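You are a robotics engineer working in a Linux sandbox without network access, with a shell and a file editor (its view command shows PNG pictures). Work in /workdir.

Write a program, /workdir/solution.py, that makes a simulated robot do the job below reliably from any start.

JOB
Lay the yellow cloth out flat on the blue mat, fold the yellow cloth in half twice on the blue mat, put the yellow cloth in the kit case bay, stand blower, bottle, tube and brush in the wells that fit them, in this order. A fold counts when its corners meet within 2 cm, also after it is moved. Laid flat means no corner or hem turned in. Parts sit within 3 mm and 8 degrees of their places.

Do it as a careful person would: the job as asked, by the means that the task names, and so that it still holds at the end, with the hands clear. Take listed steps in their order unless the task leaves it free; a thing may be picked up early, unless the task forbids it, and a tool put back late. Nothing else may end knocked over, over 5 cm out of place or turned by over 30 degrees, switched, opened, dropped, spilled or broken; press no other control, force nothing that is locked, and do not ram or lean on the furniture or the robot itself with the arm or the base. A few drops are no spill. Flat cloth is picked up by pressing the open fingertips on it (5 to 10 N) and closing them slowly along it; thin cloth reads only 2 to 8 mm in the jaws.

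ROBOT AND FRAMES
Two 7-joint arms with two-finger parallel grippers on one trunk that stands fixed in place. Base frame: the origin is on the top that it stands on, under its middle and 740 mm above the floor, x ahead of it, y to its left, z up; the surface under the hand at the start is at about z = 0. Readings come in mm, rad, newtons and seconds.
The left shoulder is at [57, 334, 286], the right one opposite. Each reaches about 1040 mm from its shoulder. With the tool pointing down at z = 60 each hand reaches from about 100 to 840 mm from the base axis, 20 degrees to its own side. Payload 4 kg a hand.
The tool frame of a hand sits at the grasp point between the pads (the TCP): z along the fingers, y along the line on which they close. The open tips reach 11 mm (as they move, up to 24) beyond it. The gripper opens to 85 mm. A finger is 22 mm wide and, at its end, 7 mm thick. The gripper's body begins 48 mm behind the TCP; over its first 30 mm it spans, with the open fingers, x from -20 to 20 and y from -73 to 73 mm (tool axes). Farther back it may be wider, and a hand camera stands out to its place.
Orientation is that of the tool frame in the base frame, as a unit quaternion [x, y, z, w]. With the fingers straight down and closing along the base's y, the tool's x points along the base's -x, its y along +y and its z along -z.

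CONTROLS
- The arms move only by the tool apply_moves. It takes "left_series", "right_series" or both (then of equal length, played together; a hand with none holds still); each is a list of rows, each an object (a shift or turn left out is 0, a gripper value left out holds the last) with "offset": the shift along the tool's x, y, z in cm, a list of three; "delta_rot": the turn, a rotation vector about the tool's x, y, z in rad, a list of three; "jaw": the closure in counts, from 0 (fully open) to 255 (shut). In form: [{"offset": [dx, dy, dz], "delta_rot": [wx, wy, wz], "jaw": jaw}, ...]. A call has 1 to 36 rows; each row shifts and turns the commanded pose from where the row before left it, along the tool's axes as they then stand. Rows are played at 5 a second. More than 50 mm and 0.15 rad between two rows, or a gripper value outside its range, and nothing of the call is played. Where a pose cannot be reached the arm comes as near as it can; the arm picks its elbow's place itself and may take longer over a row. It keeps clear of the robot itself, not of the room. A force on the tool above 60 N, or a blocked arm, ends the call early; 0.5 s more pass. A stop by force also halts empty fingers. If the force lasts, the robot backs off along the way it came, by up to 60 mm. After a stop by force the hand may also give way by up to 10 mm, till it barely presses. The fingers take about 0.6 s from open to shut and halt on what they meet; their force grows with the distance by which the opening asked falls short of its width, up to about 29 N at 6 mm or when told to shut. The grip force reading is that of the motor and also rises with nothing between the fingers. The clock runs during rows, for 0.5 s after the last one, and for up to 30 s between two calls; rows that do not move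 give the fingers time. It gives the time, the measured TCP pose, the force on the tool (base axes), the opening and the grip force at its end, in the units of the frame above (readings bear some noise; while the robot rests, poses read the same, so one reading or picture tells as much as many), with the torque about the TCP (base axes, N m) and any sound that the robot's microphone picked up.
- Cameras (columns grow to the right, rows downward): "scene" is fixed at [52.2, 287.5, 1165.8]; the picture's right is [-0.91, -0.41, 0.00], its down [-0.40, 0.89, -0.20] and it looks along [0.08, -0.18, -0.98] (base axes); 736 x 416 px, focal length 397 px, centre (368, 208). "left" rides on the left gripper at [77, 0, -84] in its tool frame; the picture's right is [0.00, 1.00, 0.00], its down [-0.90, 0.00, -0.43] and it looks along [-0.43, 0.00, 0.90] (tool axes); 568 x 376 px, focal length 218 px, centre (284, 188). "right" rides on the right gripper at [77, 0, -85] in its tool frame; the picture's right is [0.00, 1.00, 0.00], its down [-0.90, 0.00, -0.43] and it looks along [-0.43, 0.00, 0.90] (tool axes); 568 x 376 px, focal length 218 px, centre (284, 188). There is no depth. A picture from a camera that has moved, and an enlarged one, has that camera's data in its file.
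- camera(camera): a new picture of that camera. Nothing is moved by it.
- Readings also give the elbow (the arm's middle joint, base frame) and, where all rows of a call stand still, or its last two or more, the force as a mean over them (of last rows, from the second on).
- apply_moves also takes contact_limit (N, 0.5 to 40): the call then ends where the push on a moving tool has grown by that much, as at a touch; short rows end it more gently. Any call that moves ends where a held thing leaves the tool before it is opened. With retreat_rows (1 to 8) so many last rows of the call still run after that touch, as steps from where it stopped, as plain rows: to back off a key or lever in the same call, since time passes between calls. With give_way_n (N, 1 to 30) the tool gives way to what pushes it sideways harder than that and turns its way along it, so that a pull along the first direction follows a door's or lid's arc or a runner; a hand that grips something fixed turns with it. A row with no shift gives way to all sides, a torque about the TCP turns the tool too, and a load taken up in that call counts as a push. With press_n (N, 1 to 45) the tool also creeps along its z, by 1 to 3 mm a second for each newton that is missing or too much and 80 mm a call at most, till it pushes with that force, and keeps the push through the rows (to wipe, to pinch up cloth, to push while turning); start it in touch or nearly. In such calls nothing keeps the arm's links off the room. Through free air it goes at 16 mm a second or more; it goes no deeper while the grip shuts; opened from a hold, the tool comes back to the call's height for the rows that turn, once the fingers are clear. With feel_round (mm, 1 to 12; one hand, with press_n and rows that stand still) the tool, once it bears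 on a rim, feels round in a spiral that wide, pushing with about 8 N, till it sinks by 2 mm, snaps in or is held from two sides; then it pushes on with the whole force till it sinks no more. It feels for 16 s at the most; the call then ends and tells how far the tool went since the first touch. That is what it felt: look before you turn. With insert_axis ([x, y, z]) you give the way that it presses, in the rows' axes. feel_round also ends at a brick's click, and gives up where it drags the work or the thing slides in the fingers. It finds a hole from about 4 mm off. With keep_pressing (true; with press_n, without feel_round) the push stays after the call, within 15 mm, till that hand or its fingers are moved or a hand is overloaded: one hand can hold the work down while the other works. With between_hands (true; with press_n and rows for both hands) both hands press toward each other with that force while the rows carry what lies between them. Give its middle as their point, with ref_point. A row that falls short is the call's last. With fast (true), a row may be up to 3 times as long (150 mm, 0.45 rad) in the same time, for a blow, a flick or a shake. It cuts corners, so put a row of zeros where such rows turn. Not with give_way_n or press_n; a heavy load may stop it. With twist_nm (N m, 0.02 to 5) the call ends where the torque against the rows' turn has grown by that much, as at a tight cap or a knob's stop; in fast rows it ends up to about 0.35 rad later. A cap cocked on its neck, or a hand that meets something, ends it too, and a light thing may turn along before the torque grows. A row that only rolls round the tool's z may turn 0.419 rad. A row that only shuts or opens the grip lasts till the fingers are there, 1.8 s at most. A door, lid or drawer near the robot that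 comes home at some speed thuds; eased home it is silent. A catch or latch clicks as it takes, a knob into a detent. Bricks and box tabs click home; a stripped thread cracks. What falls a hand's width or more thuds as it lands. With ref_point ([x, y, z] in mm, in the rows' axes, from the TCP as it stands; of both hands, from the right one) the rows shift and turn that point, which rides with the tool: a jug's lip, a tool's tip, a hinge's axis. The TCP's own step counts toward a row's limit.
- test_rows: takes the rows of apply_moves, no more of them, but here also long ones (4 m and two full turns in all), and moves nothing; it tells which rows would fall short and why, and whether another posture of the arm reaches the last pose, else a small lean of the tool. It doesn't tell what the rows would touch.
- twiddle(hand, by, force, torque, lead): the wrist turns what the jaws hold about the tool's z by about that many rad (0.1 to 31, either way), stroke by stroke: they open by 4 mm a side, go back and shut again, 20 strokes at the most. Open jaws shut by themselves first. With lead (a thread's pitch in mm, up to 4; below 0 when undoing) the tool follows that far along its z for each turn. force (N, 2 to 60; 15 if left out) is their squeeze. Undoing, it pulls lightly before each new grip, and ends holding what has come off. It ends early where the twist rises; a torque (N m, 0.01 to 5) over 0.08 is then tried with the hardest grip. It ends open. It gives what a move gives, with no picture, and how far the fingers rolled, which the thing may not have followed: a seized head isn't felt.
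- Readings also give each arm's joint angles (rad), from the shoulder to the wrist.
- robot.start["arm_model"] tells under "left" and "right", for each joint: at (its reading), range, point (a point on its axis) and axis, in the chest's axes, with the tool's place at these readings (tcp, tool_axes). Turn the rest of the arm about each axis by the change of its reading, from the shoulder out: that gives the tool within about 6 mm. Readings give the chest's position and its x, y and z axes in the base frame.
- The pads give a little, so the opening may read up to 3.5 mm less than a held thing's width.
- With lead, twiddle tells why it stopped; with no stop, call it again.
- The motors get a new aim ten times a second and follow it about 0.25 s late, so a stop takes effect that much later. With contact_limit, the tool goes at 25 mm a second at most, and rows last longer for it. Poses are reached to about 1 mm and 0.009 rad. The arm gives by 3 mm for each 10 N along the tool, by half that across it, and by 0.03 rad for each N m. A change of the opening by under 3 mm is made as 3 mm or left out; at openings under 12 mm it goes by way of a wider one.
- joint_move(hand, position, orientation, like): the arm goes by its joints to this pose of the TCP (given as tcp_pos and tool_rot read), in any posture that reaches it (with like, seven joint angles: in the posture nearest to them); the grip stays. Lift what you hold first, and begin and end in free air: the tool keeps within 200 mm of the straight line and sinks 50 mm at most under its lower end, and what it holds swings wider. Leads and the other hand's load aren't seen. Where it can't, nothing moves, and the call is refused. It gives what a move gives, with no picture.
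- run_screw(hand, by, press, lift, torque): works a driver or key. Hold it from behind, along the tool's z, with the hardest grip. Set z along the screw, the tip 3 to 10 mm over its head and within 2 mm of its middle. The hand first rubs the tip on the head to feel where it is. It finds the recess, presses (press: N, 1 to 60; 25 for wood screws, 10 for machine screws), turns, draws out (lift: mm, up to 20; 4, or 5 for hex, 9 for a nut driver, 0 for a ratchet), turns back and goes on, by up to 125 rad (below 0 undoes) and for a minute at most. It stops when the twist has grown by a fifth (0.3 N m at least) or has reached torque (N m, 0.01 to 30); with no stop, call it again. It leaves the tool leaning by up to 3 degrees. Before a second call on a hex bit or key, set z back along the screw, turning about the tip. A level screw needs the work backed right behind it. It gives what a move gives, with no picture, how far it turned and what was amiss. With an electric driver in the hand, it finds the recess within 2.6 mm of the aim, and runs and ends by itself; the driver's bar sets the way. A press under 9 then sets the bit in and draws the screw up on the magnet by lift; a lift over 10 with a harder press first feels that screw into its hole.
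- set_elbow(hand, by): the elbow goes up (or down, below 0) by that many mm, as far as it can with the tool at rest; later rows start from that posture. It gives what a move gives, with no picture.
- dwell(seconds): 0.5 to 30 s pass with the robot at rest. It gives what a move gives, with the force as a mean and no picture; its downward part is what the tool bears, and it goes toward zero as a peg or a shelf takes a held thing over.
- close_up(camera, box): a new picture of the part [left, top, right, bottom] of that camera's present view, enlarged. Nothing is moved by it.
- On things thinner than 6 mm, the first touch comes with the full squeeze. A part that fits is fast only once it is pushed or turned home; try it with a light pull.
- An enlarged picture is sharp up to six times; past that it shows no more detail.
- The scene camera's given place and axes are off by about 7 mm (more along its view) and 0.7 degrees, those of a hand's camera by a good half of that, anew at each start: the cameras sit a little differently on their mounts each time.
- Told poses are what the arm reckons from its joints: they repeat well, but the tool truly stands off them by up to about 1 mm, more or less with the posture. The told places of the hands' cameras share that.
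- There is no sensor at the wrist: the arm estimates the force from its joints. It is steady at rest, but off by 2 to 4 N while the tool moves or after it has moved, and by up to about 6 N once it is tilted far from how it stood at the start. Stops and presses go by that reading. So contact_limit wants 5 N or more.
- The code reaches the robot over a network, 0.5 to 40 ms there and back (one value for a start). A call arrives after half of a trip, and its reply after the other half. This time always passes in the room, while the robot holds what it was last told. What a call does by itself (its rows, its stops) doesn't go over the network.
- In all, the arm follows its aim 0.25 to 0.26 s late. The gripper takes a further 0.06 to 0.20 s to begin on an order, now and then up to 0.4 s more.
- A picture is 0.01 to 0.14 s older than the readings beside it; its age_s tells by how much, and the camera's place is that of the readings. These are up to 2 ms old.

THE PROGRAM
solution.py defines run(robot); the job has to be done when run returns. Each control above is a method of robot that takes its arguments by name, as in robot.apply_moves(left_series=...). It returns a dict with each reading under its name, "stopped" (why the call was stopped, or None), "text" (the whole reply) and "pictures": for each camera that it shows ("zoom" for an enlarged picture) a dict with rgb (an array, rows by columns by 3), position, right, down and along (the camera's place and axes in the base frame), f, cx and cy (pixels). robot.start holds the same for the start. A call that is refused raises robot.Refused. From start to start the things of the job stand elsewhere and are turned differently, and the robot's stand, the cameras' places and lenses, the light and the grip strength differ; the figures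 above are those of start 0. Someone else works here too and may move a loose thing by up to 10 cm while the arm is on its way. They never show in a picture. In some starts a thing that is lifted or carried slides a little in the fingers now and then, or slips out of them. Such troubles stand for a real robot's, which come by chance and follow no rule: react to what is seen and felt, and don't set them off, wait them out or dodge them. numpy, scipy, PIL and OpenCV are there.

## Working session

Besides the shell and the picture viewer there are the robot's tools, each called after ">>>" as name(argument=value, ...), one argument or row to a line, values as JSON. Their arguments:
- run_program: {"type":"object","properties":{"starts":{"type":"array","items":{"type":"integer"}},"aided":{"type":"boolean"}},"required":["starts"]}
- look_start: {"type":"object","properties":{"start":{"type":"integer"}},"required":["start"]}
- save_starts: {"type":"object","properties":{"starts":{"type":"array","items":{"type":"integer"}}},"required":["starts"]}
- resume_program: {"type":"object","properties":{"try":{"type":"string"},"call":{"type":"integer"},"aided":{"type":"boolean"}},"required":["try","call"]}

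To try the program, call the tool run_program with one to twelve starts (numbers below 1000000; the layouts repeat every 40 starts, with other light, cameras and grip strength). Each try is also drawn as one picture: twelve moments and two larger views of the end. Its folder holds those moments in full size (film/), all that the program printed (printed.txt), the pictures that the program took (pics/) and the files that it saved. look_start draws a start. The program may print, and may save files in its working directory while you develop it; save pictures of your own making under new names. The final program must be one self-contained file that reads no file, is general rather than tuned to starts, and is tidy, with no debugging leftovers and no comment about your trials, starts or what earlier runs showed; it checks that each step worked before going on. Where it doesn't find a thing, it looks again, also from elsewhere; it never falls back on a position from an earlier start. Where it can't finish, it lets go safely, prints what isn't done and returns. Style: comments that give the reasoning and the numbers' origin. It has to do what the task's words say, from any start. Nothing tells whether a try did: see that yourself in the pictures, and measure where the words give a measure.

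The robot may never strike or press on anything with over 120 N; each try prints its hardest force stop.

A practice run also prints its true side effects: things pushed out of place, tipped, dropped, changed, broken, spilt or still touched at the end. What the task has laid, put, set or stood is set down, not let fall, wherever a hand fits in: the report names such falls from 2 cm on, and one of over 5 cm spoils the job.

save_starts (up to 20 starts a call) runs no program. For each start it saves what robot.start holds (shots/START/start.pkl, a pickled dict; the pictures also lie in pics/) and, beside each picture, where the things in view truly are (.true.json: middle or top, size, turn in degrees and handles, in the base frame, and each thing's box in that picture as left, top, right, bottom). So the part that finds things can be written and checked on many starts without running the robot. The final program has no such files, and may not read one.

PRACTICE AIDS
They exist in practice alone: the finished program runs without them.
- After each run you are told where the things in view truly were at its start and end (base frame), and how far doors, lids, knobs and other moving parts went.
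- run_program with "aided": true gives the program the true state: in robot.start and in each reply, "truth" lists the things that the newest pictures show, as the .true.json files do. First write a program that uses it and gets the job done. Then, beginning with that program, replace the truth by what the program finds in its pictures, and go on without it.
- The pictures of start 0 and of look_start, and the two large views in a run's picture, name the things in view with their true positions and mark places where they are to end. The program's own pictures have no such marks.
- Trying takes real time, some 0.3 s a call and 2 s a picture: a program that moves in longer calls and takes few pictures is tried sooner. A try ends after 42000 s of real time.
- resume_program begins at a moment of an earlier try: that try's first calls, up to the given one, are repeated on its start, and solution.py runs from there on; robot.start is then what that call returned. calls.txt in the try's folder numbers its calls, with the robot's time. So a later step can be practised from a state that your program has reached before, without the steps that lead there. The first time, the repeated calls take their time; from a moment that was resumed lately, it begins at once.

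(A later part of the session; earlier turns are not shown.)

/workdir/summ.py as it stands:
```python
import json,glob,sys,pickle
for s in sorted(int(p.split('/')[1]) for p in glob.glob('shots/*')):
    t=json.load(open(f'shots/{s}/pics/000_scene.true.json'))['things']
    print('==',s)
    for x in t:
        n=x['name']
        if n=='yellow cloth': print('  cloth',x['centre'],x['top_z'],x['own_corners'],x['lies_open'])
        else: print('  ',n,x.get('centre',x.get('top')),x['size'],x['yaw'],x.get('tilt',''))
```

```bash
cd /workdir && sed -i "s/x\['size'\],x\['yaw'\]/x.get('size'),x.get('yaw')/" summ.py && python3 summ.py | tail -n +148 | grep -v "kit case bay"; grep -l -v size shots/*/pics/000_scene.true.json; python3 - <<'E'
import json,glob
for s in range(28):
    t=json.load(open(f'shots/{s}/pics/000_scene.true.json'))['things']
    for x in t:
        if 'size' not in x and x['name']!='yellow cloth': print(s,x)
    print(s,open(f'shots/{s}/pics/000_scene.json').read())
import cv2,numpy as np
for k in range(3):
    ims=[cv2.imread(f'shots/{s}/pics/000_scene.png') for s in range(k*9,k*9+9)]
    cv2.imwrite(f'pics/m{k}.png',np.vstack([np.hstack(ims[i*3:i*3+3]) for i in range(3)]))
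E
```

```text
   air blower [405.0, -76.0, 58.0] [50.0, 50.0, 116.0] -61.0 0
   lens fluid bottle [302.0, -304.0, 40.0] [30.0, 30.0, 80.0] 122.0 0
   swab tube [462.0, -177.0, 40.0] [24.0, 24.0, 80.0] 152.0 0
   lens brush [226.0, -180.0, 37.0] [16.0, 16.0, 74.0] 61.0 0
   kit case [345.0, 360.0, 14.0] [230.0, 296.0, 28.0] 90.0 0
== 17
  cloth [261.0, 60.0, 16.0] 53.0 [[258.0, -71.0, 1.0], [232.0, 14.0, 1.0], [305.0, 204.0, 1.0], [233.0, 49.0, 35.0]] 0.22
   blue mat [235.0, 60.0, 0.0] [864.0, 594.0] 90.0 
   air blower [470.0, -317.0, 58.0] [50.0, 50.0, 116.0] -32.0 0
   lens fluid bottle [387.0, -142.0, 40.0] [30.0, 30.0, 80.0] -68.0 0
   swab tube [456.0, -153.0, 40.0] [24.0, 24.0, 80.0] -164.0 0
   lens brush [312.0, -110.0, 37.0] [16.0, 16.0, 74.0] 101.0 0
   kit case [345.0, 360.0, 14.0] [230.0, 296.0, 28.0] 90.0 0
== 18
  cloth [199.0, 33.0, 16.0] 56.0 [[263.0, -73.0, 18.0], [191.0, -13.0, 6.0], [246.0, 148.0, 3.0], [133.0, -23.0, 1.0]] 0.27
   blue mat [185.0, 60.0, 0.0] [864.0, 594.0] 90.0 
   air blower [220.0, -304.0, 58.0] [50.0, 50.0, 116.0] -134.0 0
   lens fluid bottle [309.0, -195.0, 40.0] [30.0, 30.0, 80.0] 100.0 0
   swab tube [293.0, -273.0, 40.0] [24.0, 24.0, 80.0] 168.0 0
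   lens brush [365.0, -194.0, 37.0] [16.0, 16.0, 74.0] 74.0 0
   kit case [295.0, 360.0, 14.0] [230.0, 296.0, 28.0] 90.0 0
== 19
  cloth [232.0, 46.0, 17.0] 58.0 [[283.0, -97.0, 1.0], [231.0, 4.0, 1.0], [234.0, 138.0, 1.0], [238.0, 13.0, 49.0]] 0.24
   blue mat [235.0, 60.0, 0.0] [864.0, 594.0] 90.0 
   air blower [385.0, -205.0, 58.0] [50.0, 50.0, 116.0] -162.0 0
   lens fluid bottle [161.0, -302.0, 40.0] [30.0, 30.0, 80.0] -24.0 0
   swab tube [178.0, -149.0, 40.0] [24.0, 24.0, 80.0] -163.0 0
   lens brush [298.0, -253.0, 37.0] [16.0, 16.0, 74.0] 70.0 0
   kit case [345.0, 360.0, 14.0] [230.0, 296.0, 28.0] 90.0 0
== 20
  cloth [283.0, 7.0, 20.0] 69.0 [[276.0, -119.0, 11.0], [251.0, -23.0, 7.0], [356.0, 127.0, 3.0], [249.0, -24.0, 64.0]] 0.21
   blue mat [235.0, 60.0, 0.0] [864.0, 594.0] 90.0 
   air blower [337.0, -204.0, 58.0] [50.0, 50.0, 116.0] 3.0 0
   lens fluid bottle [212.0, -262.0, 40.0] [30.0, 30.0, 80.0] -123.0 0
   swab tube [339.0, -299.0, 40.0] [24.0, 24.0, 80.0] -65.0 0
   lens brush [266.0, -268.0, 37.0] [16.0, 16.0, 74.0] 57.0 0
   kit case [345.0, 360.0, 14.0] [230.0, 296.0, 28.0] 90.0 0
== 21
  cloth [268.0, -26.0, 21.0] 77.0 [[314.0, -126.0, 2.0], [256.0, -54.0, 1.0], [304.0, 77.0, 2.0], [241.0, -87.0, 33.0]] 0.19
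   blue mat [235.0, -40.0, 0.0] [864.0, 594.0] 90.0 
   air blower [319.0, -237.0, 58.0] [50.0, 50.0, 116.0] -129.0 0
   lens fluid bottle [469.0, -228.0, 40.0] [30.0, 30.0, 80.0] 7.0 0
   swab tube [407.0, -295.0, 40.0] [24.0, 24.0, 80.0] -19.0 0
   lens brush [143.0, -298.0, 37.0] [16.0, 16.0, 74.0] 91.0 0
   kit case [345.0, 260.0, 14.0] [230.0, 296.0, 28.0] 90.0 0
== 22
  cloth [237.0, 47.0, 20.0] 65.0 [[214.0, -73.0, 1.0], [209.0, 23.0, 12.0], [309.0, 171.0, 1.0], [198.0, 21.0, 28.0]] 0.17
   blue mat [235.0, 60.0, 0.0] [864.0, 594.0] 90.0 
   air blower [314.0, -291.0, 58.0] [50.0, 50.0, 116.0] 31.0 0
   lens fluid bottle [206.0, -138.0, 40.0] [30.0, 30.0, 80.0] 60.0 0
   swab tube [307.0, -122.0, 40.0] [24.0, 24.0, 80.0] -112.0 0
   lens brush [395.0, -195.0, 37.0] [16.0, 16.0, 74.0] 81.0 0
   kit case [345.0, 360.0, 14.0] [230.0, 296.0, 28.0] 90.0 0
   brown shipping box lid flap [315.0, 643.0, 2.0] None None 
== 23
  cloth [217.0, 57.0, 21.0] 77.0 [[218.0, -89.0, 1.0], [191.0, 26.0, 3.0], [254.0, 118.0, 15.0], [225.0, 1.0, 54.0]] 0.21
   blue mat [235.0, 60.0, 0.0] [864.0, 594.0] 90.0 
   air blower [329.0, -312.0, 58.0] [50.0, 50.0, 116.0] -164.0 0
   lens fluid bottle [451.0, -257.0, 40.0] [30.0, 30.0, 80.0] -70.0 0
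   swab tube [206.0, -109.0, 40.0] [24.0, 24.0, 80.0] 105.0 0
   lens brush [369.0, -95.0, 37.0] [16.0, 16.0, 74.0] 95.0 0
   kit case [345.0, 360.0, 14.0] [230.0, 296.0, 28.0] 90.0 0
== 24
  cloth [247.0, 79.0, 18.0] 65.0 [[251.0, -68.0, 1.0], [216.0, 31.0, 10.0], [311.0, 156.0, 1.0], [206.0, 88.0, 19.0]] 0.22
   blue mat [235.0, 60.0, 0.0] [864.0, 594.0] 90.0 
   air blower [369.0, -62.0, 58.0] [50.0, 50.0, 116.0] -93.0 0
   lens fluid bottle [335.0, -170.0, 40.0] [30.0, 30.0, 80.0] -61.0 0
   swab tube [443.0, -147.0, 40.0] [24.0, 24.0, 80.0] 16.0 0
   lens brush [232.0, -169.0, 37.0] [16.0, 16.0, 74.0] 89.0 0
   kit case [345.0, 360.0, 14.0] [230.0, 296.0, 28.0] 90.0 0
== 25
  cloth [232.0, 78.0, 21.0] 64.0 [[253.0, -35.0, 7.0], [205.0, 33.0, 8.0], [295.0, 193.0, 1.0], [182.0, 45.0, 1.0]] 0.18
   blue mat [235.0, 60.0, 0.0] [864.0, 594.0] 90.0 
   air blower [356.0, -86.0, 58.0] [50.0, 50.0, 116.0] 164.0 0
   lens fluid bottle [457.0, -267.0, 40.0] [30.0, 30.0, 80.0] -108.0 0
   swab tube [340.0, -320.0, 40.0] [24.0, 24.0, 80.0] 74.0 0
   lens brush [267.0, -98.0, 37.0] [16.0, 16.0, 74.0] 113.0 0
   kit case [345.0, 360.0, 14.0] [230.0, 296.0, 28.0] 90.0 0
== 26
  cloth [216.0, 67.0, 19.0] 63.0 [[256.0, -53.0, 2.0], [205.0, 16.0, 10.0], [239.0, 218.0, 1.0], [156.0, 17.0, 1.0]] 0.26
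   air blower [145.0, -74.0, 58.0] [50.0, 50.0, 116.0] 93.0 0
   lens fluid bottle [437.0, -289.0, 40.0] [30.0, 30.0, 80.0] -2.0 0
   swab tube [402.0, -96.0, 40.0] [24.0, 24.0, 80.0] 62.0 0
   lens brush [404.0, -241.0, 37.0] [16.0, 16.0, 74.0] 123.0 0
   kit case [345.0, 360.0, 14.0] [230.0, 296.0, 28.0] 90.0 0
== 27
  cloth [326.0, -29.0, 23.0] 61.0 [[284.0, -142.0, 11.0], [298.0, -39.0, 2.0], [394.0, 61.0, 1.0], [298.0, -46.0, 42.0]] 0.2
   blue mat [235.0, 10.0, 0.0] [864.0, 594.0] 90.0 
   air blower [406.0, -284.0, 58.0] [50.0, 50.0, 116.0] -105.0 0
   lens fluid bottle [338.0, -305.0, 40.0] [30.0, 30.0, 80.0] 4.0 0
   swab tube [239.0, -149.0, 40.0] [24.0, 24.0, 80.0] -78.0 0
   lens brush [404.0, -186.0, 37.0] [16.0, 16.0, 74.0] 108.0 0
   kit case [345.0, 310.0, 14.0] [230.0, 296.0, 28.0] 90.0 0
0 {"position": [52.2, 287.5, 1165.8], "right": [-0.9121, -0.41, 0.0], "down": [-0.4017, 0.8936, -0.2004], "along": [0.0822, -0.1828, -0.9797], "f": 397.3, "cx": 368.0, "cy": 208.0, "age_s": 0.052}
1 {"position": [-89.6, 182.0, 1162.5], "right": [-0.3241, -0.946, 0.0], "down": [-0.9125, 0.3126, -0.264], "along": [0.2498, -0.0856, -0.9645], "f": 478.6, "cx": 368.0, "cy": 208.0, "age_s": 0.094}
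2 {"position": [-20.1, 150.5, 1530.2], "right": [-0.557, -0.8305, 0.0], "down": [-0.8185, 0.5489, -0.1696], "along": [0.1409, -0.0945, -0.9855], "f": 496.4, "cx": 368.0, "cy": 208.0, "age_s": 0.02}
3 {"position": [109.3, 9.4, 1168.3], "right": [0.4085, -0.9127, 0.0], "down": [-0.9057, -0.4054, -0.1243], "along": [0.1135, 0.0508, -0.9922], "f": 533.0, "cx": 368.0, "cy": 208.0, "age_s": 0.05}
4 {"position": [-65.2, -15.0, 1131.1], "right": [0.3023, -0.9532, 0.0], "down": [-0.9109, -0.2888, -0.2948], "along": [0.281, 0.0891, -0.9555], "f": 571.5, "cx": 368.0, "cy": 208.0, "age_s": 0.048}
5 {"position": [-105.4, 64.1, 1155.0], "right": [-0.0789, -0.9969, 0.0], "down": [-0.9618, 0.0761, -0.263], "along": [0.2622, -0.0207, -0.9648], "f": 507.2, "cx": 368.0, "cy": 208.0, "age_s": 0.101}
6 {"position": [-233.1, -210.5, 1421.9], "right": [0.5084, -0.8612, 0.0], "down": [-0.7865, -0.4643, -0.4073], "along": [0.3507, 0.207, -0.9133], "f": 571.5, "cx": 368.0, "cy": 208.0, "age_s": 0.06}
7 {"position": [304.2, -55.6, 1186.2], "right": [0.5515, 0.8342, 0.0], "down": [0.8175, -0.5405, -0.1987], "along": [-0.1657, 0.1096, -0.9801], "f": 527.6, "cx": 368.0, "cy": 208.0, "age_s": 0.132}
8 {"position": [183.2, 173.3, 1531.1], "right": [-0.9812, -0.1929, 0.0], "down": [-0.1913, 0.9729, -0.1296], "along": [0.025, -0.1271, -0.9916], "f": 542.1, "cx": 368.0, "cy": 208.0, "age_s": 0.051}
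9 {"position": [125.8, 51.9, 1179.7], "right": [-0.3028, -0.9531, 0.0], "down": [-0.9505, 0.3019, -0.0739], "along": [0.0705, -0.0224, -0.9973], "f": 476.7, "cx": 368.0, "cy": 208.0, "age_s": 0.038}
10 {"position": [-216.7, 110.3, 1457.8], "right": [-0.0567, -0.9984, 0.0], "down": [-0.9505, 0.054, -0.306], "along": [0.3055, -0.0173, -0.952], "f": 571.5, "cx": 368.0, "cy": 208.0, "age_s": 0.122}
11 {"position": [322.2, -170.1, 1185.3], "right": [0.8603, 0.5098, 0.0], "down": [0.4973, -0.8392, -0.2203], "along": [-0.1123, 0.1895, -0.9754], "f": 503.8, "cx": 368.0, "cy": 208.0, "age_s": 0.033}
12 {"position": [-30.6, 168.2, 1161.8], "right": [-0.4679, -0.8838, 0.0], "down": [-0.8479, 0.4489, -0.2819], "along": [0.2492, -0.1319, -0.9594], "f": 397.1, "cx": 368.0, "cy": 208.0, "age_s": 0.021}
13 {"position": [24.8, 90.4, 1159.4], "right": [-0.0717, -0.9974, 0.0], "down": [-0.9832, 0.0706, -0.168], "along": [0.1676, -0.012, -0.9858], "f": 571.5, "cx": 368.0, "cy": 208.0, "age_s": 0.056}
14 {"position": [27.1, 80.4, 1158.3], "right": [-0.0002, -1.0, 0.0], "down": [-0.9813, 0.0002, -0.1922], "along": [0.1922, 0.0, -0.9813], "f": 571.5, "cx": 368.0, "cy": 208.0, "age_s": 0.043}
15 {"position": [242.0, -271.5, 1157.7], "right": [0.9259, 0.3779, 0.0], "down": [0.364, -0.8918, -0.2688], "along": [-0.1016, 0.2489, -0.9632], "f": 465.6, "cx": 368.0, "cy": 208.0, "age_s": 0.113}
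16 {"position": [149.6, 38.6, 1173.9], "right": [0.0999, -0.995, 0.0], "down": [-0.9937, -0.0998, -0.0518], "along": [0.0516, 0.0052, -0.9987], "f": 571.5, "cx": 368.0, "cy": 208.0, "age_s": 0.034}
17 {"position": [147.3, 104.8, 1174.4], "right": [-0.0471, -0.9989, 0.0], "down": [-0.9945, 0.0469, -0.0934], "along": [0.0933, -0.0044, -0.9956], "f": 571.5, "cx": 368.0, "cy": 208.0, "age_s": 0.033}
18 {"position": [-92.1, 122.2, 1152.1], "right": [-0.163, -0.9866, 0.0], "down": [-0.9579, 0.1582, -0.2397], "along": [0.2365, -0.0391, -0.9709], "f": 508.2, "cx": 368.0, "cy": 208.0, "age_s": 0.039}
19 {"position": [-61.7, 51.0, 1143.8], "right": [-0.0267, -0.9996, 0.0], "down": [-0.9628, 0.0257, -0.2689], "along": [0.2688, -0.0072, -0.9632], "f": 542.4, "cx": 368.0, "cy": 208.0, "age_s": 0.111}
20 {"position": [-197.3, -33.3, 1473.6], "right": [0.2486, -0.9686, 0.0], "down": [-0.9247, -0.2374, -0.2977], "along": [0.2883, 0.074, -0.9547], "f": 571.5, "cx": 368.0, "cy": 208.0, "age_s": 0.071}
21 {"position": [-140.2, 43.1, 1141.6], "right": [-0.0861, -0.9963, 0.0], "down": [-0.9378, 0.0811, -0.3376], "along": [0.3364, -0.0291, -0.9413], "f": 528.4, "cx": 368.0, "cy": 208.0, "age_s": 0.046}
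22 {'name': 'brown shipping box lid flap', 'centre': [315.0, 643.0, 2.0], 'handles': [[315.0, 630.0, 2.0]], 'moves': 'turns', 'axis': [-1.0, 0.0, 0.0], 'pivot': [315.0, 663.0, 2.0], 'now': 0.0, 'shut_open': [90.0, 0.0], 'box': [108, 111, 127, 134]}
22 {"position": [-75.5, 48.3, 1129.2], "right": [0.1237, -0.9923, 0.0], "down": [-0.9527, -0.1188, -0.2798], "along": [0.2777, 0.0346, -0.96], "f": 571.5, "cx": 368.0, "cy": 208.0, "age_s": 0.108}
23 {"position": [4.3, 263.0, 1129.8], "right": [-0.593, -0.8052, 0.0], "down": [-0.7782, 0.5731, -0.2568], "along": [0.2068, -0.1523, -0.9665], "f": 368.9, "cx": 368.0, "cy": 208.0, "age_s": 0.111}
24 {"position": [-0.8, 122.0, 1160.6], "right": [-0.1525, -0.9883, 0.0], "down": [-0.9674, 0.1493, -0.2046], "along": [0.2022, -0.0312, -0.9788], "f": 529.5, "cx": 368.0, "cy": 208.0, "age_s": 0.103}
25 {"position": [-78.3, 270.6, 1103.9], "right": [-0.4807, -0.8769, 0.0], "down": [-0.8366, 0.4586, -0.2997], "along": [0.2628, -0.1441, -0.954], "f": 407.2, "cx": 368.0, "cy": 208.0, "age_s": 0.064}
26 {"position": [-115.7, 51.3, 1119.3], "right": [0.057, -0.9984, 0.0], "down": [-0.9447, -0.054, -0.3235], "along": [0.3229, 0.0184, -0.9462], "f": 571.5, "cx": 368.0, "cy": 208.0, "age_s": 0.056}
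27 {"position": [120.6, -35.0, 1188.5], "right": [0.3806, -0.9247, 0.0], "down": [-0.9218, -0.3794, -0.079], "along": [0.073, 0.0301, -0.9969], "f": 571.5, "cx": 368.0, "cy": 208.0, "age_s": 0.049}
```

View /workdir/pics/m0.png

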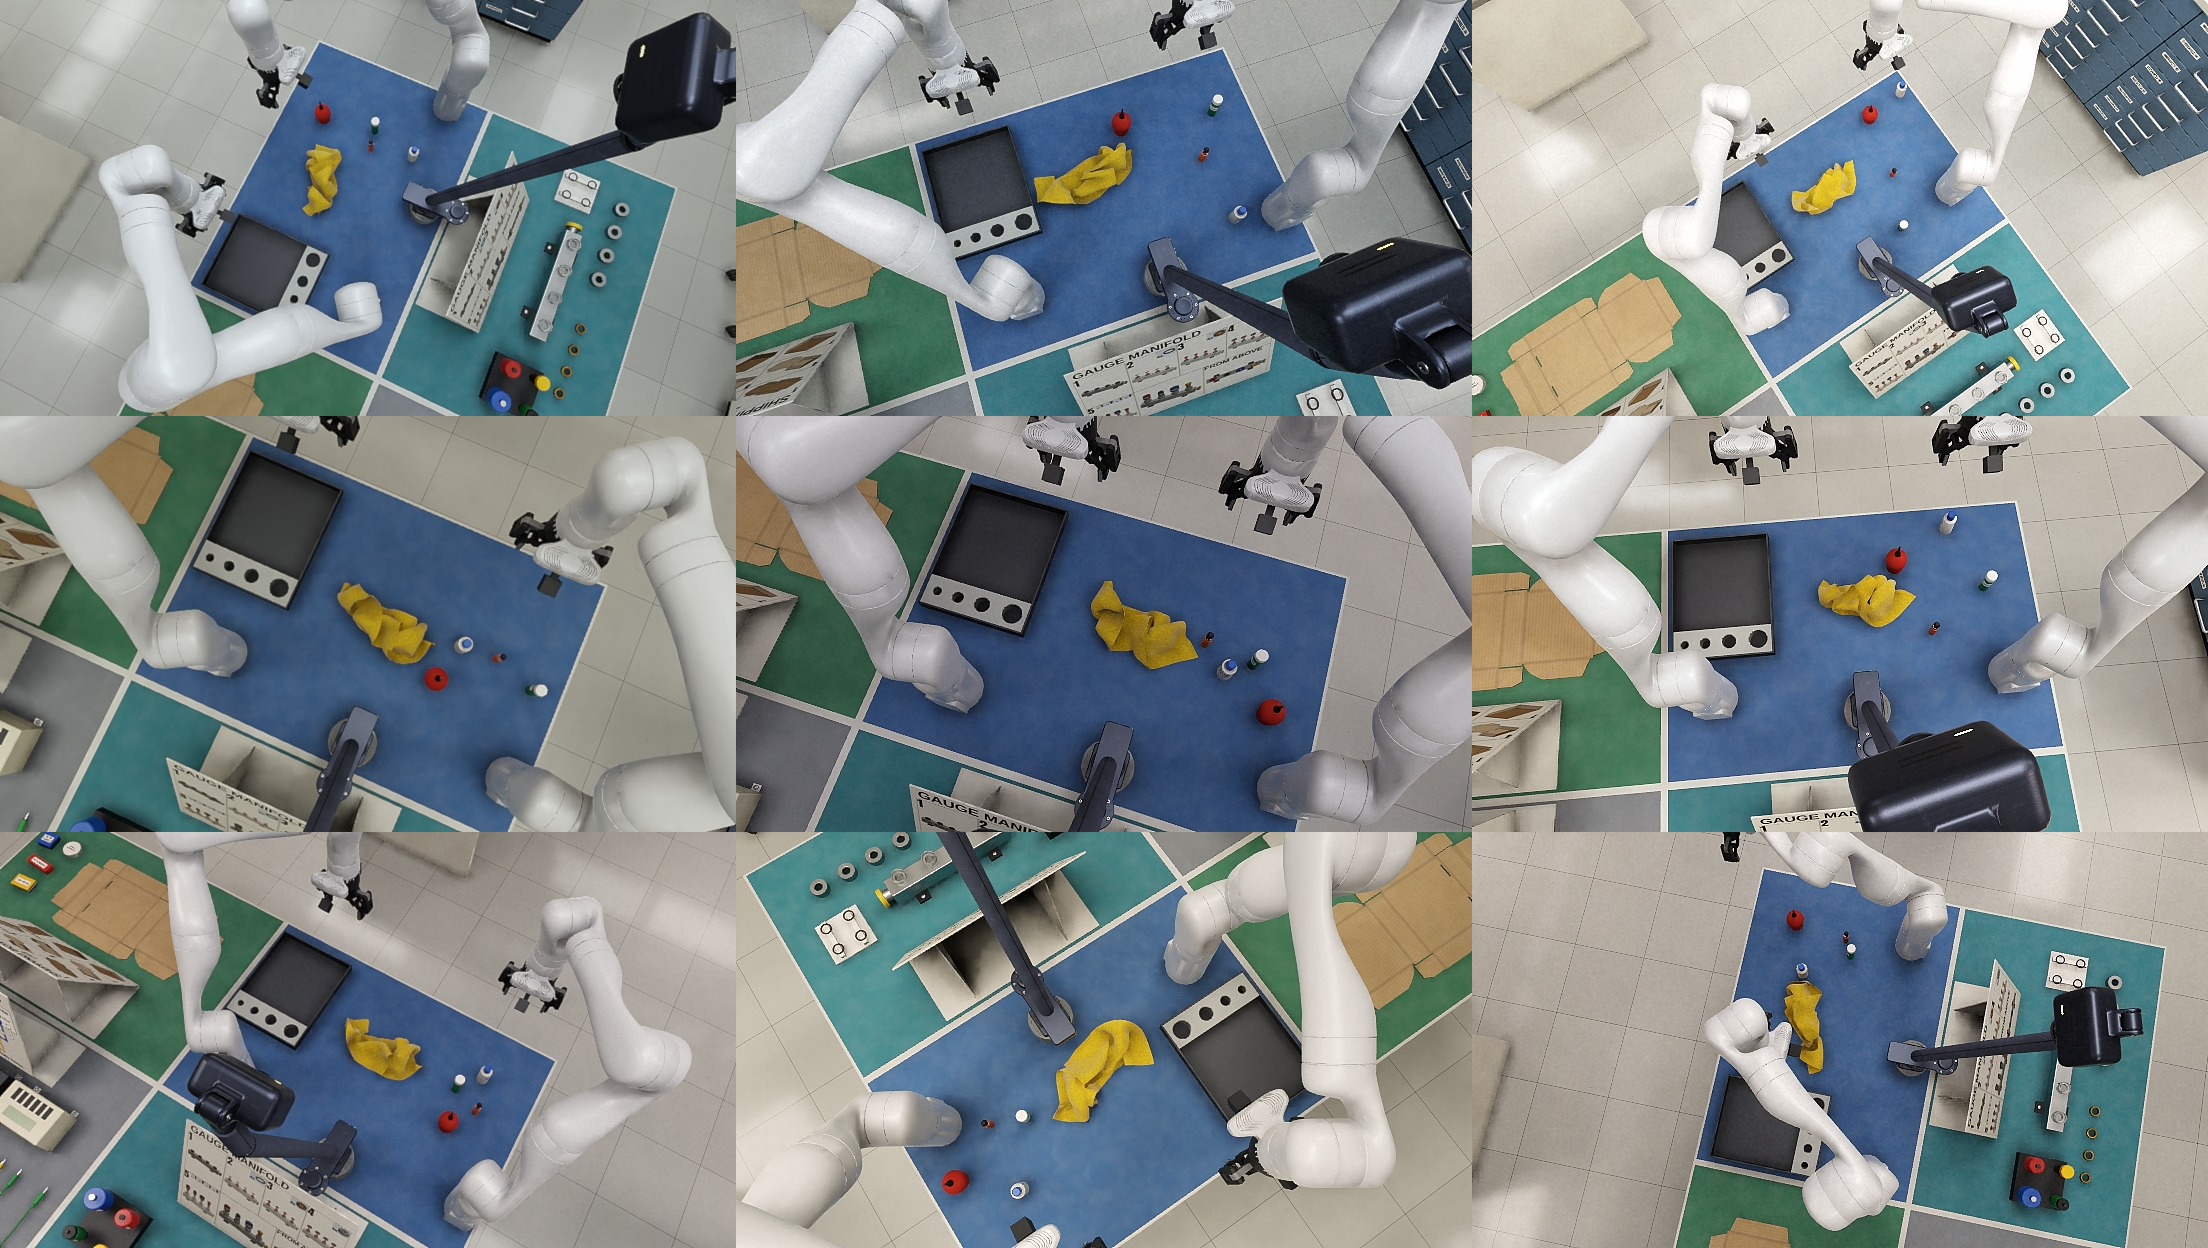

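```bash
cd /workdir && cat > solution.py <<'E'
import numpy as np, time
from scipy.spatial.transform import Rotation as Rot
def proj(p,P):
    d=np.asarray(P,float)-p['position']
    return np.array([p['cx']+p['f']*d@p['right']/(d@p['along']),p['cy']+p['f']*d@p['down']/(d@p['along'])])
def run(robot):
    print([a for a in dir(robot) if not a.startswith('_')])
    s=robot.start
    print(s['truth'])
    sc=s['pictures']['scene']
    for t in s['truth']:
        if t['name'] in('yellow cloth','kit case','air blower','lens brush','swab tube','lens fluid bottle'):
            c=proj(sc,t['centre'])
            w=110 if t['name'] in('yellow cloth','kit case') else 61
            t0=time.time()
            r=robot.close_up(camera='scene',box=[int(c[0]-w),int(c[1]-w*.565),int(c[0]+w),int(c[1]+w*.565)])
            print(t['name'],time.time()-t0,r['text'],{k:(v.shape if k=='rgb' else v) for k,v in r['pictures']['zoom'].items()})
    r=robot.close_up(camera='scene',box=[300,100,500,300])
    print({k:(v.shape if k=='rgb' else v) for k,v in r['pictures']['zoom'].items()})
    t0=time.time()
    r=robot.apply_moves(right_series=[dict(offset=[2,0,0])]*5,left_series=[dict(offset=[3,0,1])]*5)
    print(time.time()-t0,r['text'],r.keys(),r['pictures'].keys())
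    t0=time.time()
    r=robot.dwell(seconds=5)
    print(time.time()-t0,r['text'],r.keys())
    t0=time.time()
    r=robot.camera(camera='left')
    print(time.time()-t0,r['text'],r.keys())
    r=robot.camera(camera='right')
    r=robot.close_up(camera='right',box=[100,0,468,200])
    r=robot.test_rows(right_series=[dict(offset=[20,0,0]),dict(offset=[20,0,0])])
    print(r)
E
```

```text
(no output)
```

>>> run_program(
  starts=[4],
  aided=true,
)

```text
start 4: the program ran to its end; ended at 7 s after 13 calls; force stops 0; side effects: none; picture: runs/003_start4/film.png
truly, at the start (base frame, mm): yellow cloth middle [285.0, 27.0, 18.0], its own corners [[267.0, -112.0, 1.0], [261.0, 0.0, 1.0], [373.0, 108.0, 1.0], [237.0, 2.0, 38.0]], 22% lying open; blue mat top [235.0, 60.0, 0.0], turned 90.0 degrees; kit case bay top [377.0, 360.0, 4.0], turned 90.0 degrees; air blower middle [192.0, -271.0, 58.0], turned -70.0 degrees; lens fluid bottle middle [250.0, -170.0, 40.0], turned -110.0 degrees; swab tube middle [285.0, -221.0, 40.0], turned -170.0 degrees; lens brush middle [298.0, -118.0, 37.0], turned 76.0 degrees; kit case middle [345.0, 360.0, 14.0], turned 90.0 degrees
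truly, at the end (base frame, mm): yellow cloth middle [285.0, 27.0, 18.0], its own corners [[267.0, -112.0, 1.0], [261.0, 0.0, 1.0], [373.0, 108.0, 1.0], [237.0, 2.0, 38.0]], 22% lying open; blue mat top [235.0, 60.0, 0.0], turned 90.0 degrees; kit case bay top [377.0, 360.0, 4.0], turned 90.0 degrees; air blower middle [192.0, -271.0, 58.0], turned -70.0 degrees; lens fluid bottle middle [250.0, -170.0, 40.0], turned -110.0 degrees; swab tube middle [285.0, -221.0, 40.0], turned -170.0 degrees; lens brush middle [298.0, -118.0, 37.0], turned 76.0 degrees; kit case middle [345.0, 360.0, 14.0], turned 90.0 degrees
0.4, 284.7]
left_tool_rot: [0.0, 1.0, 0.0, 0.0]
left_ft_force: [0.5, 0.8, 0.5]
left_mean force: [0.47, 0.77, 0.48]
left_wrist_torque: [0.01, 0.03, 0.21]
left_width: 85.1
left_finger_force: 0.1
left_joint angles: [-0.229, -0.119, -0.71, 2.014, -0.082, 1.218, 2.691]
left_elbow: [6.1, 324.9, 702.9]
right_tcp_pos: [344.7, -116.5, 313.0]
right_tool_rot: [0.0, 1.0, 0.0, 0.0]
right_ft_force: [0.5, 0.0, -2.0]
right_mean force: [0.43, 0.05, -2.0]
right_wrist_torque: [0.3, 0.17, -0.04]
right_width: 85.1
right_finger_force: 0.1
right_joint angles: [0.026, 0.183, -0.728, 1.688, 0.126, 1.319, 2.365]
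right_elbow: [133.1, -334.9, 700.1]
chest position: [0.0, 0.1, 285.7]
chest axes: [[1.0, 0.0, 0.0], [0.0, 1.0, 0.0], [0.0, 0.0, 1.0]] dict_keys(['stopped', 'text', 'clock', 'left_tcp_pos', 'left_tool_rot', 'left_ft_force', 'left_mean force', 'left_wrist_torque', 'left_width', 'left_finger_force', 'left_joint angles', 'left_elbow', 'right_tcp_pos', 'right_tool_rot', 'right_ft_force', 'right_mean force', 'right_wrist_torque', 'right_width', 'right_finger_force', 'right_joint angles', 'right_elbow', 'chest position', 'chest axes', 'truth', 'pictures'])
1.193516492843628 taken dict_keys(['stopped', 'text', 'taken', 'truth', 'pictures'])
{'stopped': None, 'text': 'every row is in reach', 'every row is in reach': '', 'truth': [{'name': 'yellow cloth', 'centre': [285.0, 27.0, 18.0], 'corners': [[369.0, 119.0, 5.0], [295.0, 129.0, 15.0], [213.0, -29.0, 4.0], [267.0, -112.0, 1.0]], 'top_z': 58.0, 'own_corners': [[267.0, -112.0, 1.0], [261.0, 0.0, 1.0], [373.0, 108.0, 1.0], [237.0, 2.0, 38.0]], 'lies_open': 0.22}, {'name': 'blue mat', 'top': [235.0, 60.0, 0.0], 'size': [864.0, 594.0], 'yaw': 90.0}, {'name': 'kit case bay', 'top': [377.0, 360.0, 4.0], 'size': [218.0, 220.0], 'yaw': 90.0}, {'name': 'air blower', 'centre': [192.0, -271.0, 58.0], 'size': [50.0, 50.0, 116.0], 'yaw': -70.0, 'tilt': 0, 'foot_top_z': [0.0, 116.0]}, {'name': 'lens fluid bottle', 'centre': [250.0, -170.0, 40.0], 'size': [30.0, 30.0, 80.0], 'yaw': -110.0, 'tilt': 0, 'foot_top_z': [0.0, 80.0]}, {'name': 'swab tube', 'centre': [285.0, -221.0, 40.0], 'size': [24.0, 24.0, 80.0], 'yaw': -170.0, 'tilt': 0, 'foot_top_z': [0.0, 80.0]}, {'name': 'lens brush', 'centre': [298.0, -118.0, 37.0], 'size': [16.0, 16.0, 74.0], 'yaw': 76.0, 'tilt': 0, 'foot_top_z': [0.0, 74.0]}, {'name': 'kit case', 'centre': [345.0, 360.0, 14.0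], 'size': [230.0, 296.0, 28.0], 'yaw': 90.0, 'tilt': 0, 'foot_top_z': [0.0, 28.0]}], 'pictures': {}}
```

```bash
cd /workdir; ls -R | grep -v shots | tail -40
```

```text
000_scene.json
000_scene.png
000_scene.true.json

pics
start.pkl

000_left.json
000_left.png
000_left.true.json
000_right.json
000_right.png
000_right.true.json
000_scene.json
000_scene.png
000_scene.true.json

pics
start.pkl

000_left.json
000_left.png
000_left.true.json
000_right.json
000_right.png
000_right.true.json
000_scene.json
000_scene.png
000_scene.true.json

./start0:
pics

./start0/pics:
000_left.json
000_left.png
000_right.json
000_right.png
000_scene.json
000_scene.png
```

```bash
cd /workdir/runs/003_start4 && ls . pics film && cat calls.txt && cut -c1-700 printed.txt | head -60
```

```text
.:
calls.txt
film
film.png
pics
printed.txt
solution.py

film:
00_0s.png
01_0s.png
02_0s.png
03_7s.png
04_7s.png
05_7s.png
06_7s.png
07_7s.png
08_7s.png
09_7s.png
10_7s.png
11_7s.png

pics:
000_left.json
000_left.png
000_right.json
000_right.png
000_scene.json
000_scene.png
001_zoom.json
001_zoom.png
002_zoom.json
002_zoom.png
003_zoom.json
003_zoom.png
004_zoom.json
004_zoom.png
005_zoom.json
005_zoom.png
006_zoom.json
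006_zoom.png
007_zoom.json
007_zoom.png
011_left.json
011_left.png
012_right.json
012_right.png
013_zoom.json
013_zoom.png
1 0.0 s close_up
2 0.1 s close_up
3 0.1 s close_up
4 0.1 s close_up
5 0.2 s close_up
6 0.2 s close_up
7 0.2 s close_up
8 1.8 s apply_moves
9 7.3 s dwell
10 7.3 s camera
11 7.3 s camera
12 7.3 s close_up
13 7.4 s test_rows
['Refused', 'start']
[{'name': 'yellow cloth', 'centre': [285.0, 27.0, 18.0], 'corners': [[369.0, 119.0, 5.0], [295.0, 129.0, 15.0], [213.0, -29.0, 4.0], [267.0, -112.0, 1.0]], 'top_z': 58.0, 'own_corners': [[267.0, -112.0, 1.0], [261.0, 0.0, 1.0], [373.0, 108.0, 1.0], [237.0, 2.0, 38.0]], 'lies_open': 0.22}, {'name': 'blue mat', 'top': [235.0, 60.0, 0.0], 'size': [864.0, 594.0], 'yaw': 90.0}, {'name': 'kit case bay', 'top': [377.0, 360.0, 4.0], 'size': [218.0, 220.0], 'yaw': 90.0}, {'name': 'air blower', 'centre': [192.0, -271.0, 58.0], 'size': [50.0, 50.0, 116.0], 'yaw': -70.0, 'tilt': 0, 'foot_top_z': [0.0, 116.0]}, {'name': 'lens fluid bottle', 'centre': [250.0, -170.0, 40.0], 'size': [30.0, 30.0, 80.0], 'ya
yellow cloth 1.147705316543579 3.35 times; it has an f, cx and cy of its own {'position': array([ -65.2,  -15. , 1131.1]), 'right': array([ 0.3023, -0.9532,  0.    ]), 'down': array([-0.9109, -0.2888, -0.2948]), 'along': array([ 0.281 ,  0.0891, -0.9555]), 'f': 1911.8, 'cx': 260.9, 'cy': 214.7, 'age_s': 0.021, 'rgb': (416, 736, 3)}
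air blower 0.8569533824920654 6.03 times; it has an f, cx and cy of its own {'position': array([ -65.2,  -15. , 1131.1]), 'right': array([ 0.3023, -0.9532,  0.    ]), 'down': array([-0.9109, -0.2888, -0.2948]), 'along': array([ 0.281 ,  0.0891, -0.9555]), 'f': 3445.4, 'cx': -663.0, 'cy': -289.4, 'age_s': 0.028, 'rgb': (416, 736, 3)}
lens fluid bottle 0.7320020198822021 6.03 times; it has an f, cx and cy of its own {'position': array([ -65.2,  -15. , 1131.1]), 'right': array([ 0.3023, -0.9532,  0.    ]), 'down': array([-0.9109, -0.2888, -0.2948]), 'along': array([ 0.281 ,  0.0891, -0.9555]), 'f': 3445.4, 'cx': -379.6, 'cy': -36.2, 'age_s': 0.024, 'rgb': (416, 736, 3)}
swab tube 0.6829893589019775 6.03 times; it has an f, cx and cy of its own {'position': array([ -65.2,  -15. , 1131.1]), 'right': array([ 0.3023, -0.9532,  0.    ]), 'down': array([-0.9109, -0.2888, -0.2948]), 'along': array([ 0.281 ,  0.0891, -0.9555]), 'f': 3445.4, 'cx': -554.4, 'cy': 18.1, 'age_s': 0.021, 'rgb': (416, 736, 3)}
lens brush 0.7287807464599609 6.03 times; it has an f, cx and cy of its own {'position': array([ -65.2,  -15. , 1131.1]), 'right': array([ 0.3023, -0.9532,  0.    ]), 'down': array([-0.9109, -0.2888, -0.2948]), 'along': array([ 0.281 ,  0.0891, -0.9555]), 'f': 3445.4, 'cx': -259.0, 'cy': 144.7, 'age_s': 0.017, 'rgb': (416, 736, 3)}
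kit case 0.769106388092041 3.35 times; it has an f, cx and cy of its own {'position': array([ -65.2,  -15. , 1131.1]), 'right': array([ 0.3023, -0.9532,  0.    ]), 'down': array([-0.9109, -0.2888, -0.2948]), 'along': array([ 0.281 ,  0.0891, -0.9555]), 'f': 1911.8, 'cx': 736.0, 'cy': 448.9, 'age_s': 0.024, 'rgb': (416, 736, 3)}
{'position': array([ -65.2,  -15. , 1131.1]), 'right': array([ 0.3023, -0.9532,  0.    ]), 'down': array([-0.9109, -0.2888, -0.2948]), 'along': array([ 0.281 ,  0.0891, -0.9555]), 'f': 1188.7, 'cx': 301.4, 'cy': 224.6, 'age_s': 0.02, 'rgb': (416, 736, 3)}
3.330343246459961 clock: 1.8
left_tcp_pos: [268.0, 190.5, 284.4]
left_tool_rot: [0.0, 1.0, 0.001, 0.002]
left_ft_force: [0.3, 0.9, 0.7]
left_wrist_torque: [0.0, 0.04, 0.19]
left_width: 85.1
left_finger_force: 0.1
left_joint angles: [-0.229, -0.124, -0.71, 2.018, -0.082, 1.215, 2.691]
left_elbow: [4.1, 324.1, 703.1]
right_tcp_pos: [344.7, -116.5, 313.0]
right_tool_rot: [0.0, 1.0, 0.0, 0.001]
right_ft_force: [0.4, 0.1, -1.8]
right_wrist_torque: [0.28, 0.15, -0.03]
right_width: 85.1
right_finger_force: 0.1
right_joint angles: [0.026, 0.182, -0.728, 1.689, 0.126, 1.316, 2.363]
right_elbow: [131.8, -335.0, 700.1]
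left joints allow a turn about the tool's z of: [0.349, -6.283]
right joints allow a turn about the tool's z of: [5.585, -1.745]
chest position: [0.0, 0.1, 285.7]
chest axes: [[1.0, 0.0, 0.0], [0.0, 1.0, 0.0], [0.0, 0.0, 1.0]] dict_keys(['stopped', 'text', 'clock', 'left_tcp_pos', 'left_tool_rot', 'left_ft_force', 'left_wrist_torque', 'left_width', 'left_finger_force', 'left_joint angles', 'left_elbow', 'right_tcp_pos', 'right_tool_rot', 'right_ft_force', 'right_wrist_torque', 'right_width', 'right_finger_force', 'right_joint angles', 'right_elbow', "left joints allow a turn about the tool's z of", "right joints allow a turn about the tool's z of", 'chest position', 'chest axes', 'truth', 'pictures']) dict_keys([])
12.962689399719238 clock: 7.3
left_tcp_pos: [268.7, 190.4, 284.7]
left_tool_rot: [0.0, 1.0, 0.0, 0.0]
left_ft_force: [0.5, 0.8, 0.5]
left_mean force: [0.47, 0.77, 0.48]
left_wrist_torque: [0.01, 0.03, 0.21]
left_width: 85.1
left_finger_force: 0.1
left_joint angles: [-0.229, -0.119, -0.71, 2.014, -0.082, 1.218, 2.691]
left_elbow: [6.1, 324.9, 702.9]
right_tcp_pos: [344.7, -116.5, 313.0]
right_tool_rot: [0.0, 1.0, 0.0, 0.0]
right_ft_force: [0.5, 0.0, -2.0]
right_mean force: [0.43, 0.05, -2.0]
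right_wrist_torque: [0.3, 0.17, -0.04]
right_width: 85.1
right_finger_force: 0.1
right_joint angles: [0.026, 0.183, -0.728, 1.688, 0.126, 1.319, 2.365]
right_elbow: [133.1, -334.9, 700.1]
chest position: [0.0, 0.1, 285.7]
chest axes: [[1.0, 0.0, 0.0], [0.0, 1.0, 0.0], [0.0, 0.0, 1.0]] dict_keys(['stopped', 'text', 'clock', 'left_tcp_pos', 'left_tool_rot', 'left_ft_force', 'left_mean force', 'left_wrist_torque', 'left_width', 'left_finger_force', 'left_joint angles', 'left_elbow', 'right_tcp_pos', 'right_tool_rot', 'right_ft_force', 'right_mean force', 'right_wrist_torque', 'right_width', 'right_finger_force', 'right_joint angles', 'right_elbow', 'chest position', 'chest axes', 'truth', 'pictures'])
1.193516492843628 taken dict_keys(['stopped', 'text', 'taken', 'truth', 'pictures'])
{'stopped': None, 'text': 'every row is in reach', 'every row is in reach': '', 'truth': [{'name': 'yellow cloth', 'centre': [285.0, 27.0, 18.0], 'corners': [[369.0, 119.0, 5.0], [295.0, 129.0, 15.0], [213.0, -29.0, 4.0], [267.0, -112.0, 1.0]], 'top_z': 58.0, 'own_corners': [[267.0, -112.0, 1.0], [261.0, 0.0, 1.0], [373.0, 108.0, 1.0], [237.0, 2.0, 38.0]], 'lies_open': 0.22}, {'name': 'blue mat', 'top': [235.0, 60.0, 0.0], 'size': [864.0, 594.0], 'yaw': 90.0}, {'name': 'kit case bay', 'top': [377.0, 360.0, 4.0], 'size': [218.0, 220.0], 'yaw': 90.0}, {'name': 'air blower', 'centre': [192.0, -271.0, 58.0], 'size': [50.0, 50.0, 116.0], 'yaw': -70.0, 'tilt': 0, 'foot_top_z': [0.0, 116.0]}, {'nam
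```

View /workdir/runs/003_start4/film.png

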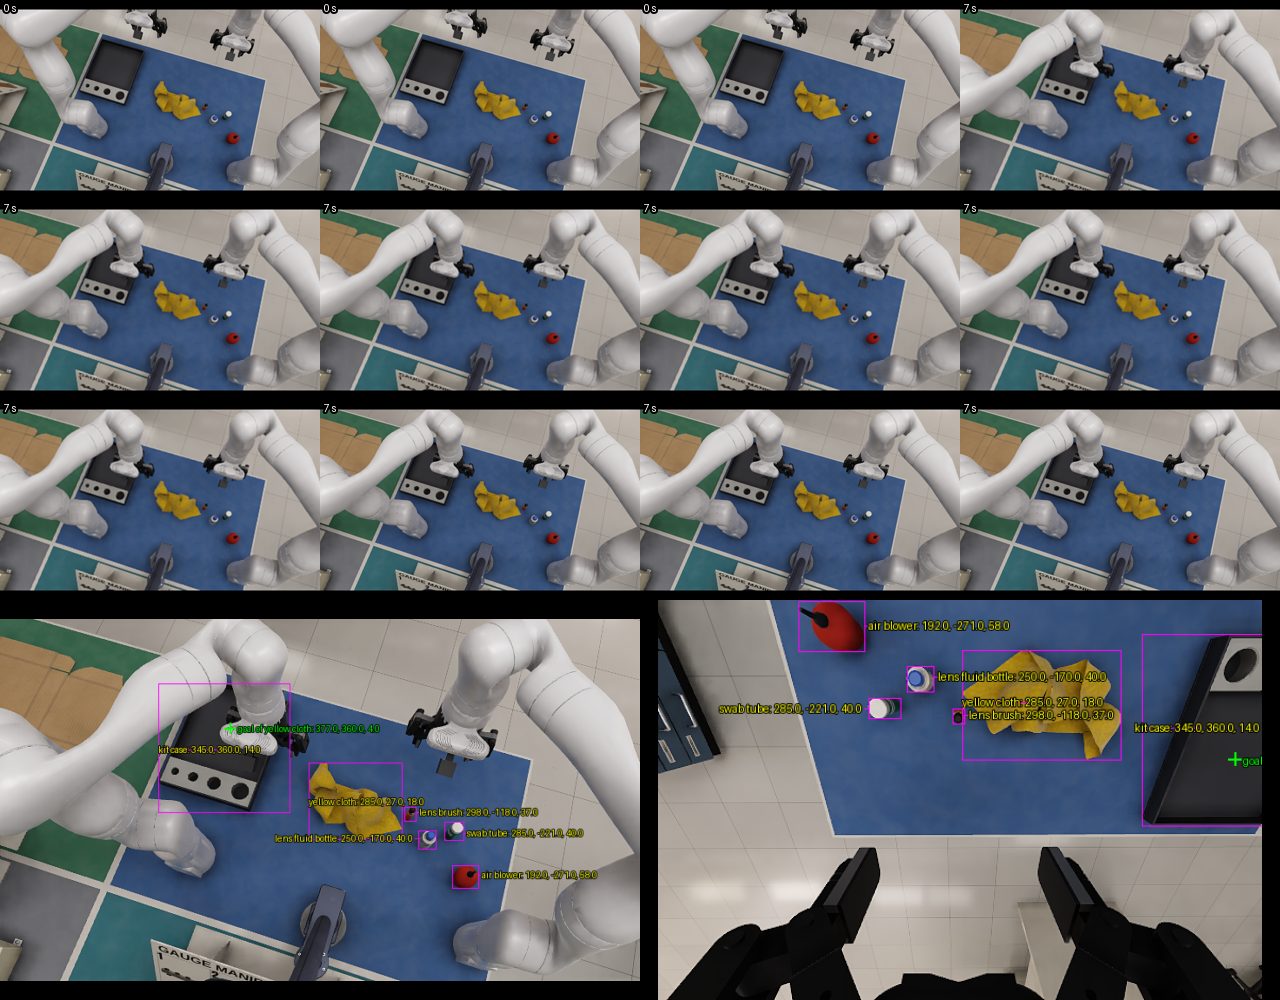

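```bash
cd /workdir && cat > mont.py <<'E'
#!/usr/bin/env python3
import sys,cv2,numpy as np,os
# usage: mont.py out cols width files...
out,cols,w=sys.argv[1],int(sys.argv[2]),int(sys.argv[3])
ims=[]
for f in sys.argv[4:]:
    im=cv2.imread(f)
    if im is None: continue
    im=cv2.resize(im,(w,int(im.shape[0]*w/im.shape[1])),interpolation=cv2.INTER_AREA if w<im.shape[1] else cv2.INTER_CUBIC)
    cv2.putText(im,os.path.basename(f)[:-4],(3,14),0,0.5,(255,255,255),1)
    ims.append(im)
h=max(i.shape[0] for i in ims)
ims=[np.pad(i,((0,h-i.shape[0]),(0,0),(0,0))) for i in ims]
while len(ims)%cols: ims.append(np.zeros_like(ims[0]))
cv2.imwrite(out,np.vstack([np.hstack(ims[i:i+cols]) for i in range(0,len(ims),cols)]))
E
chmod +x mont.py; ./mont.py pics/a.png 2 736 runs/003_start4/pics/00[1-6]_zoom.png runs/003_start4/pics/013_zoom.png runs/003_start4/pics/011_left.png
```

```text
(no output)
```

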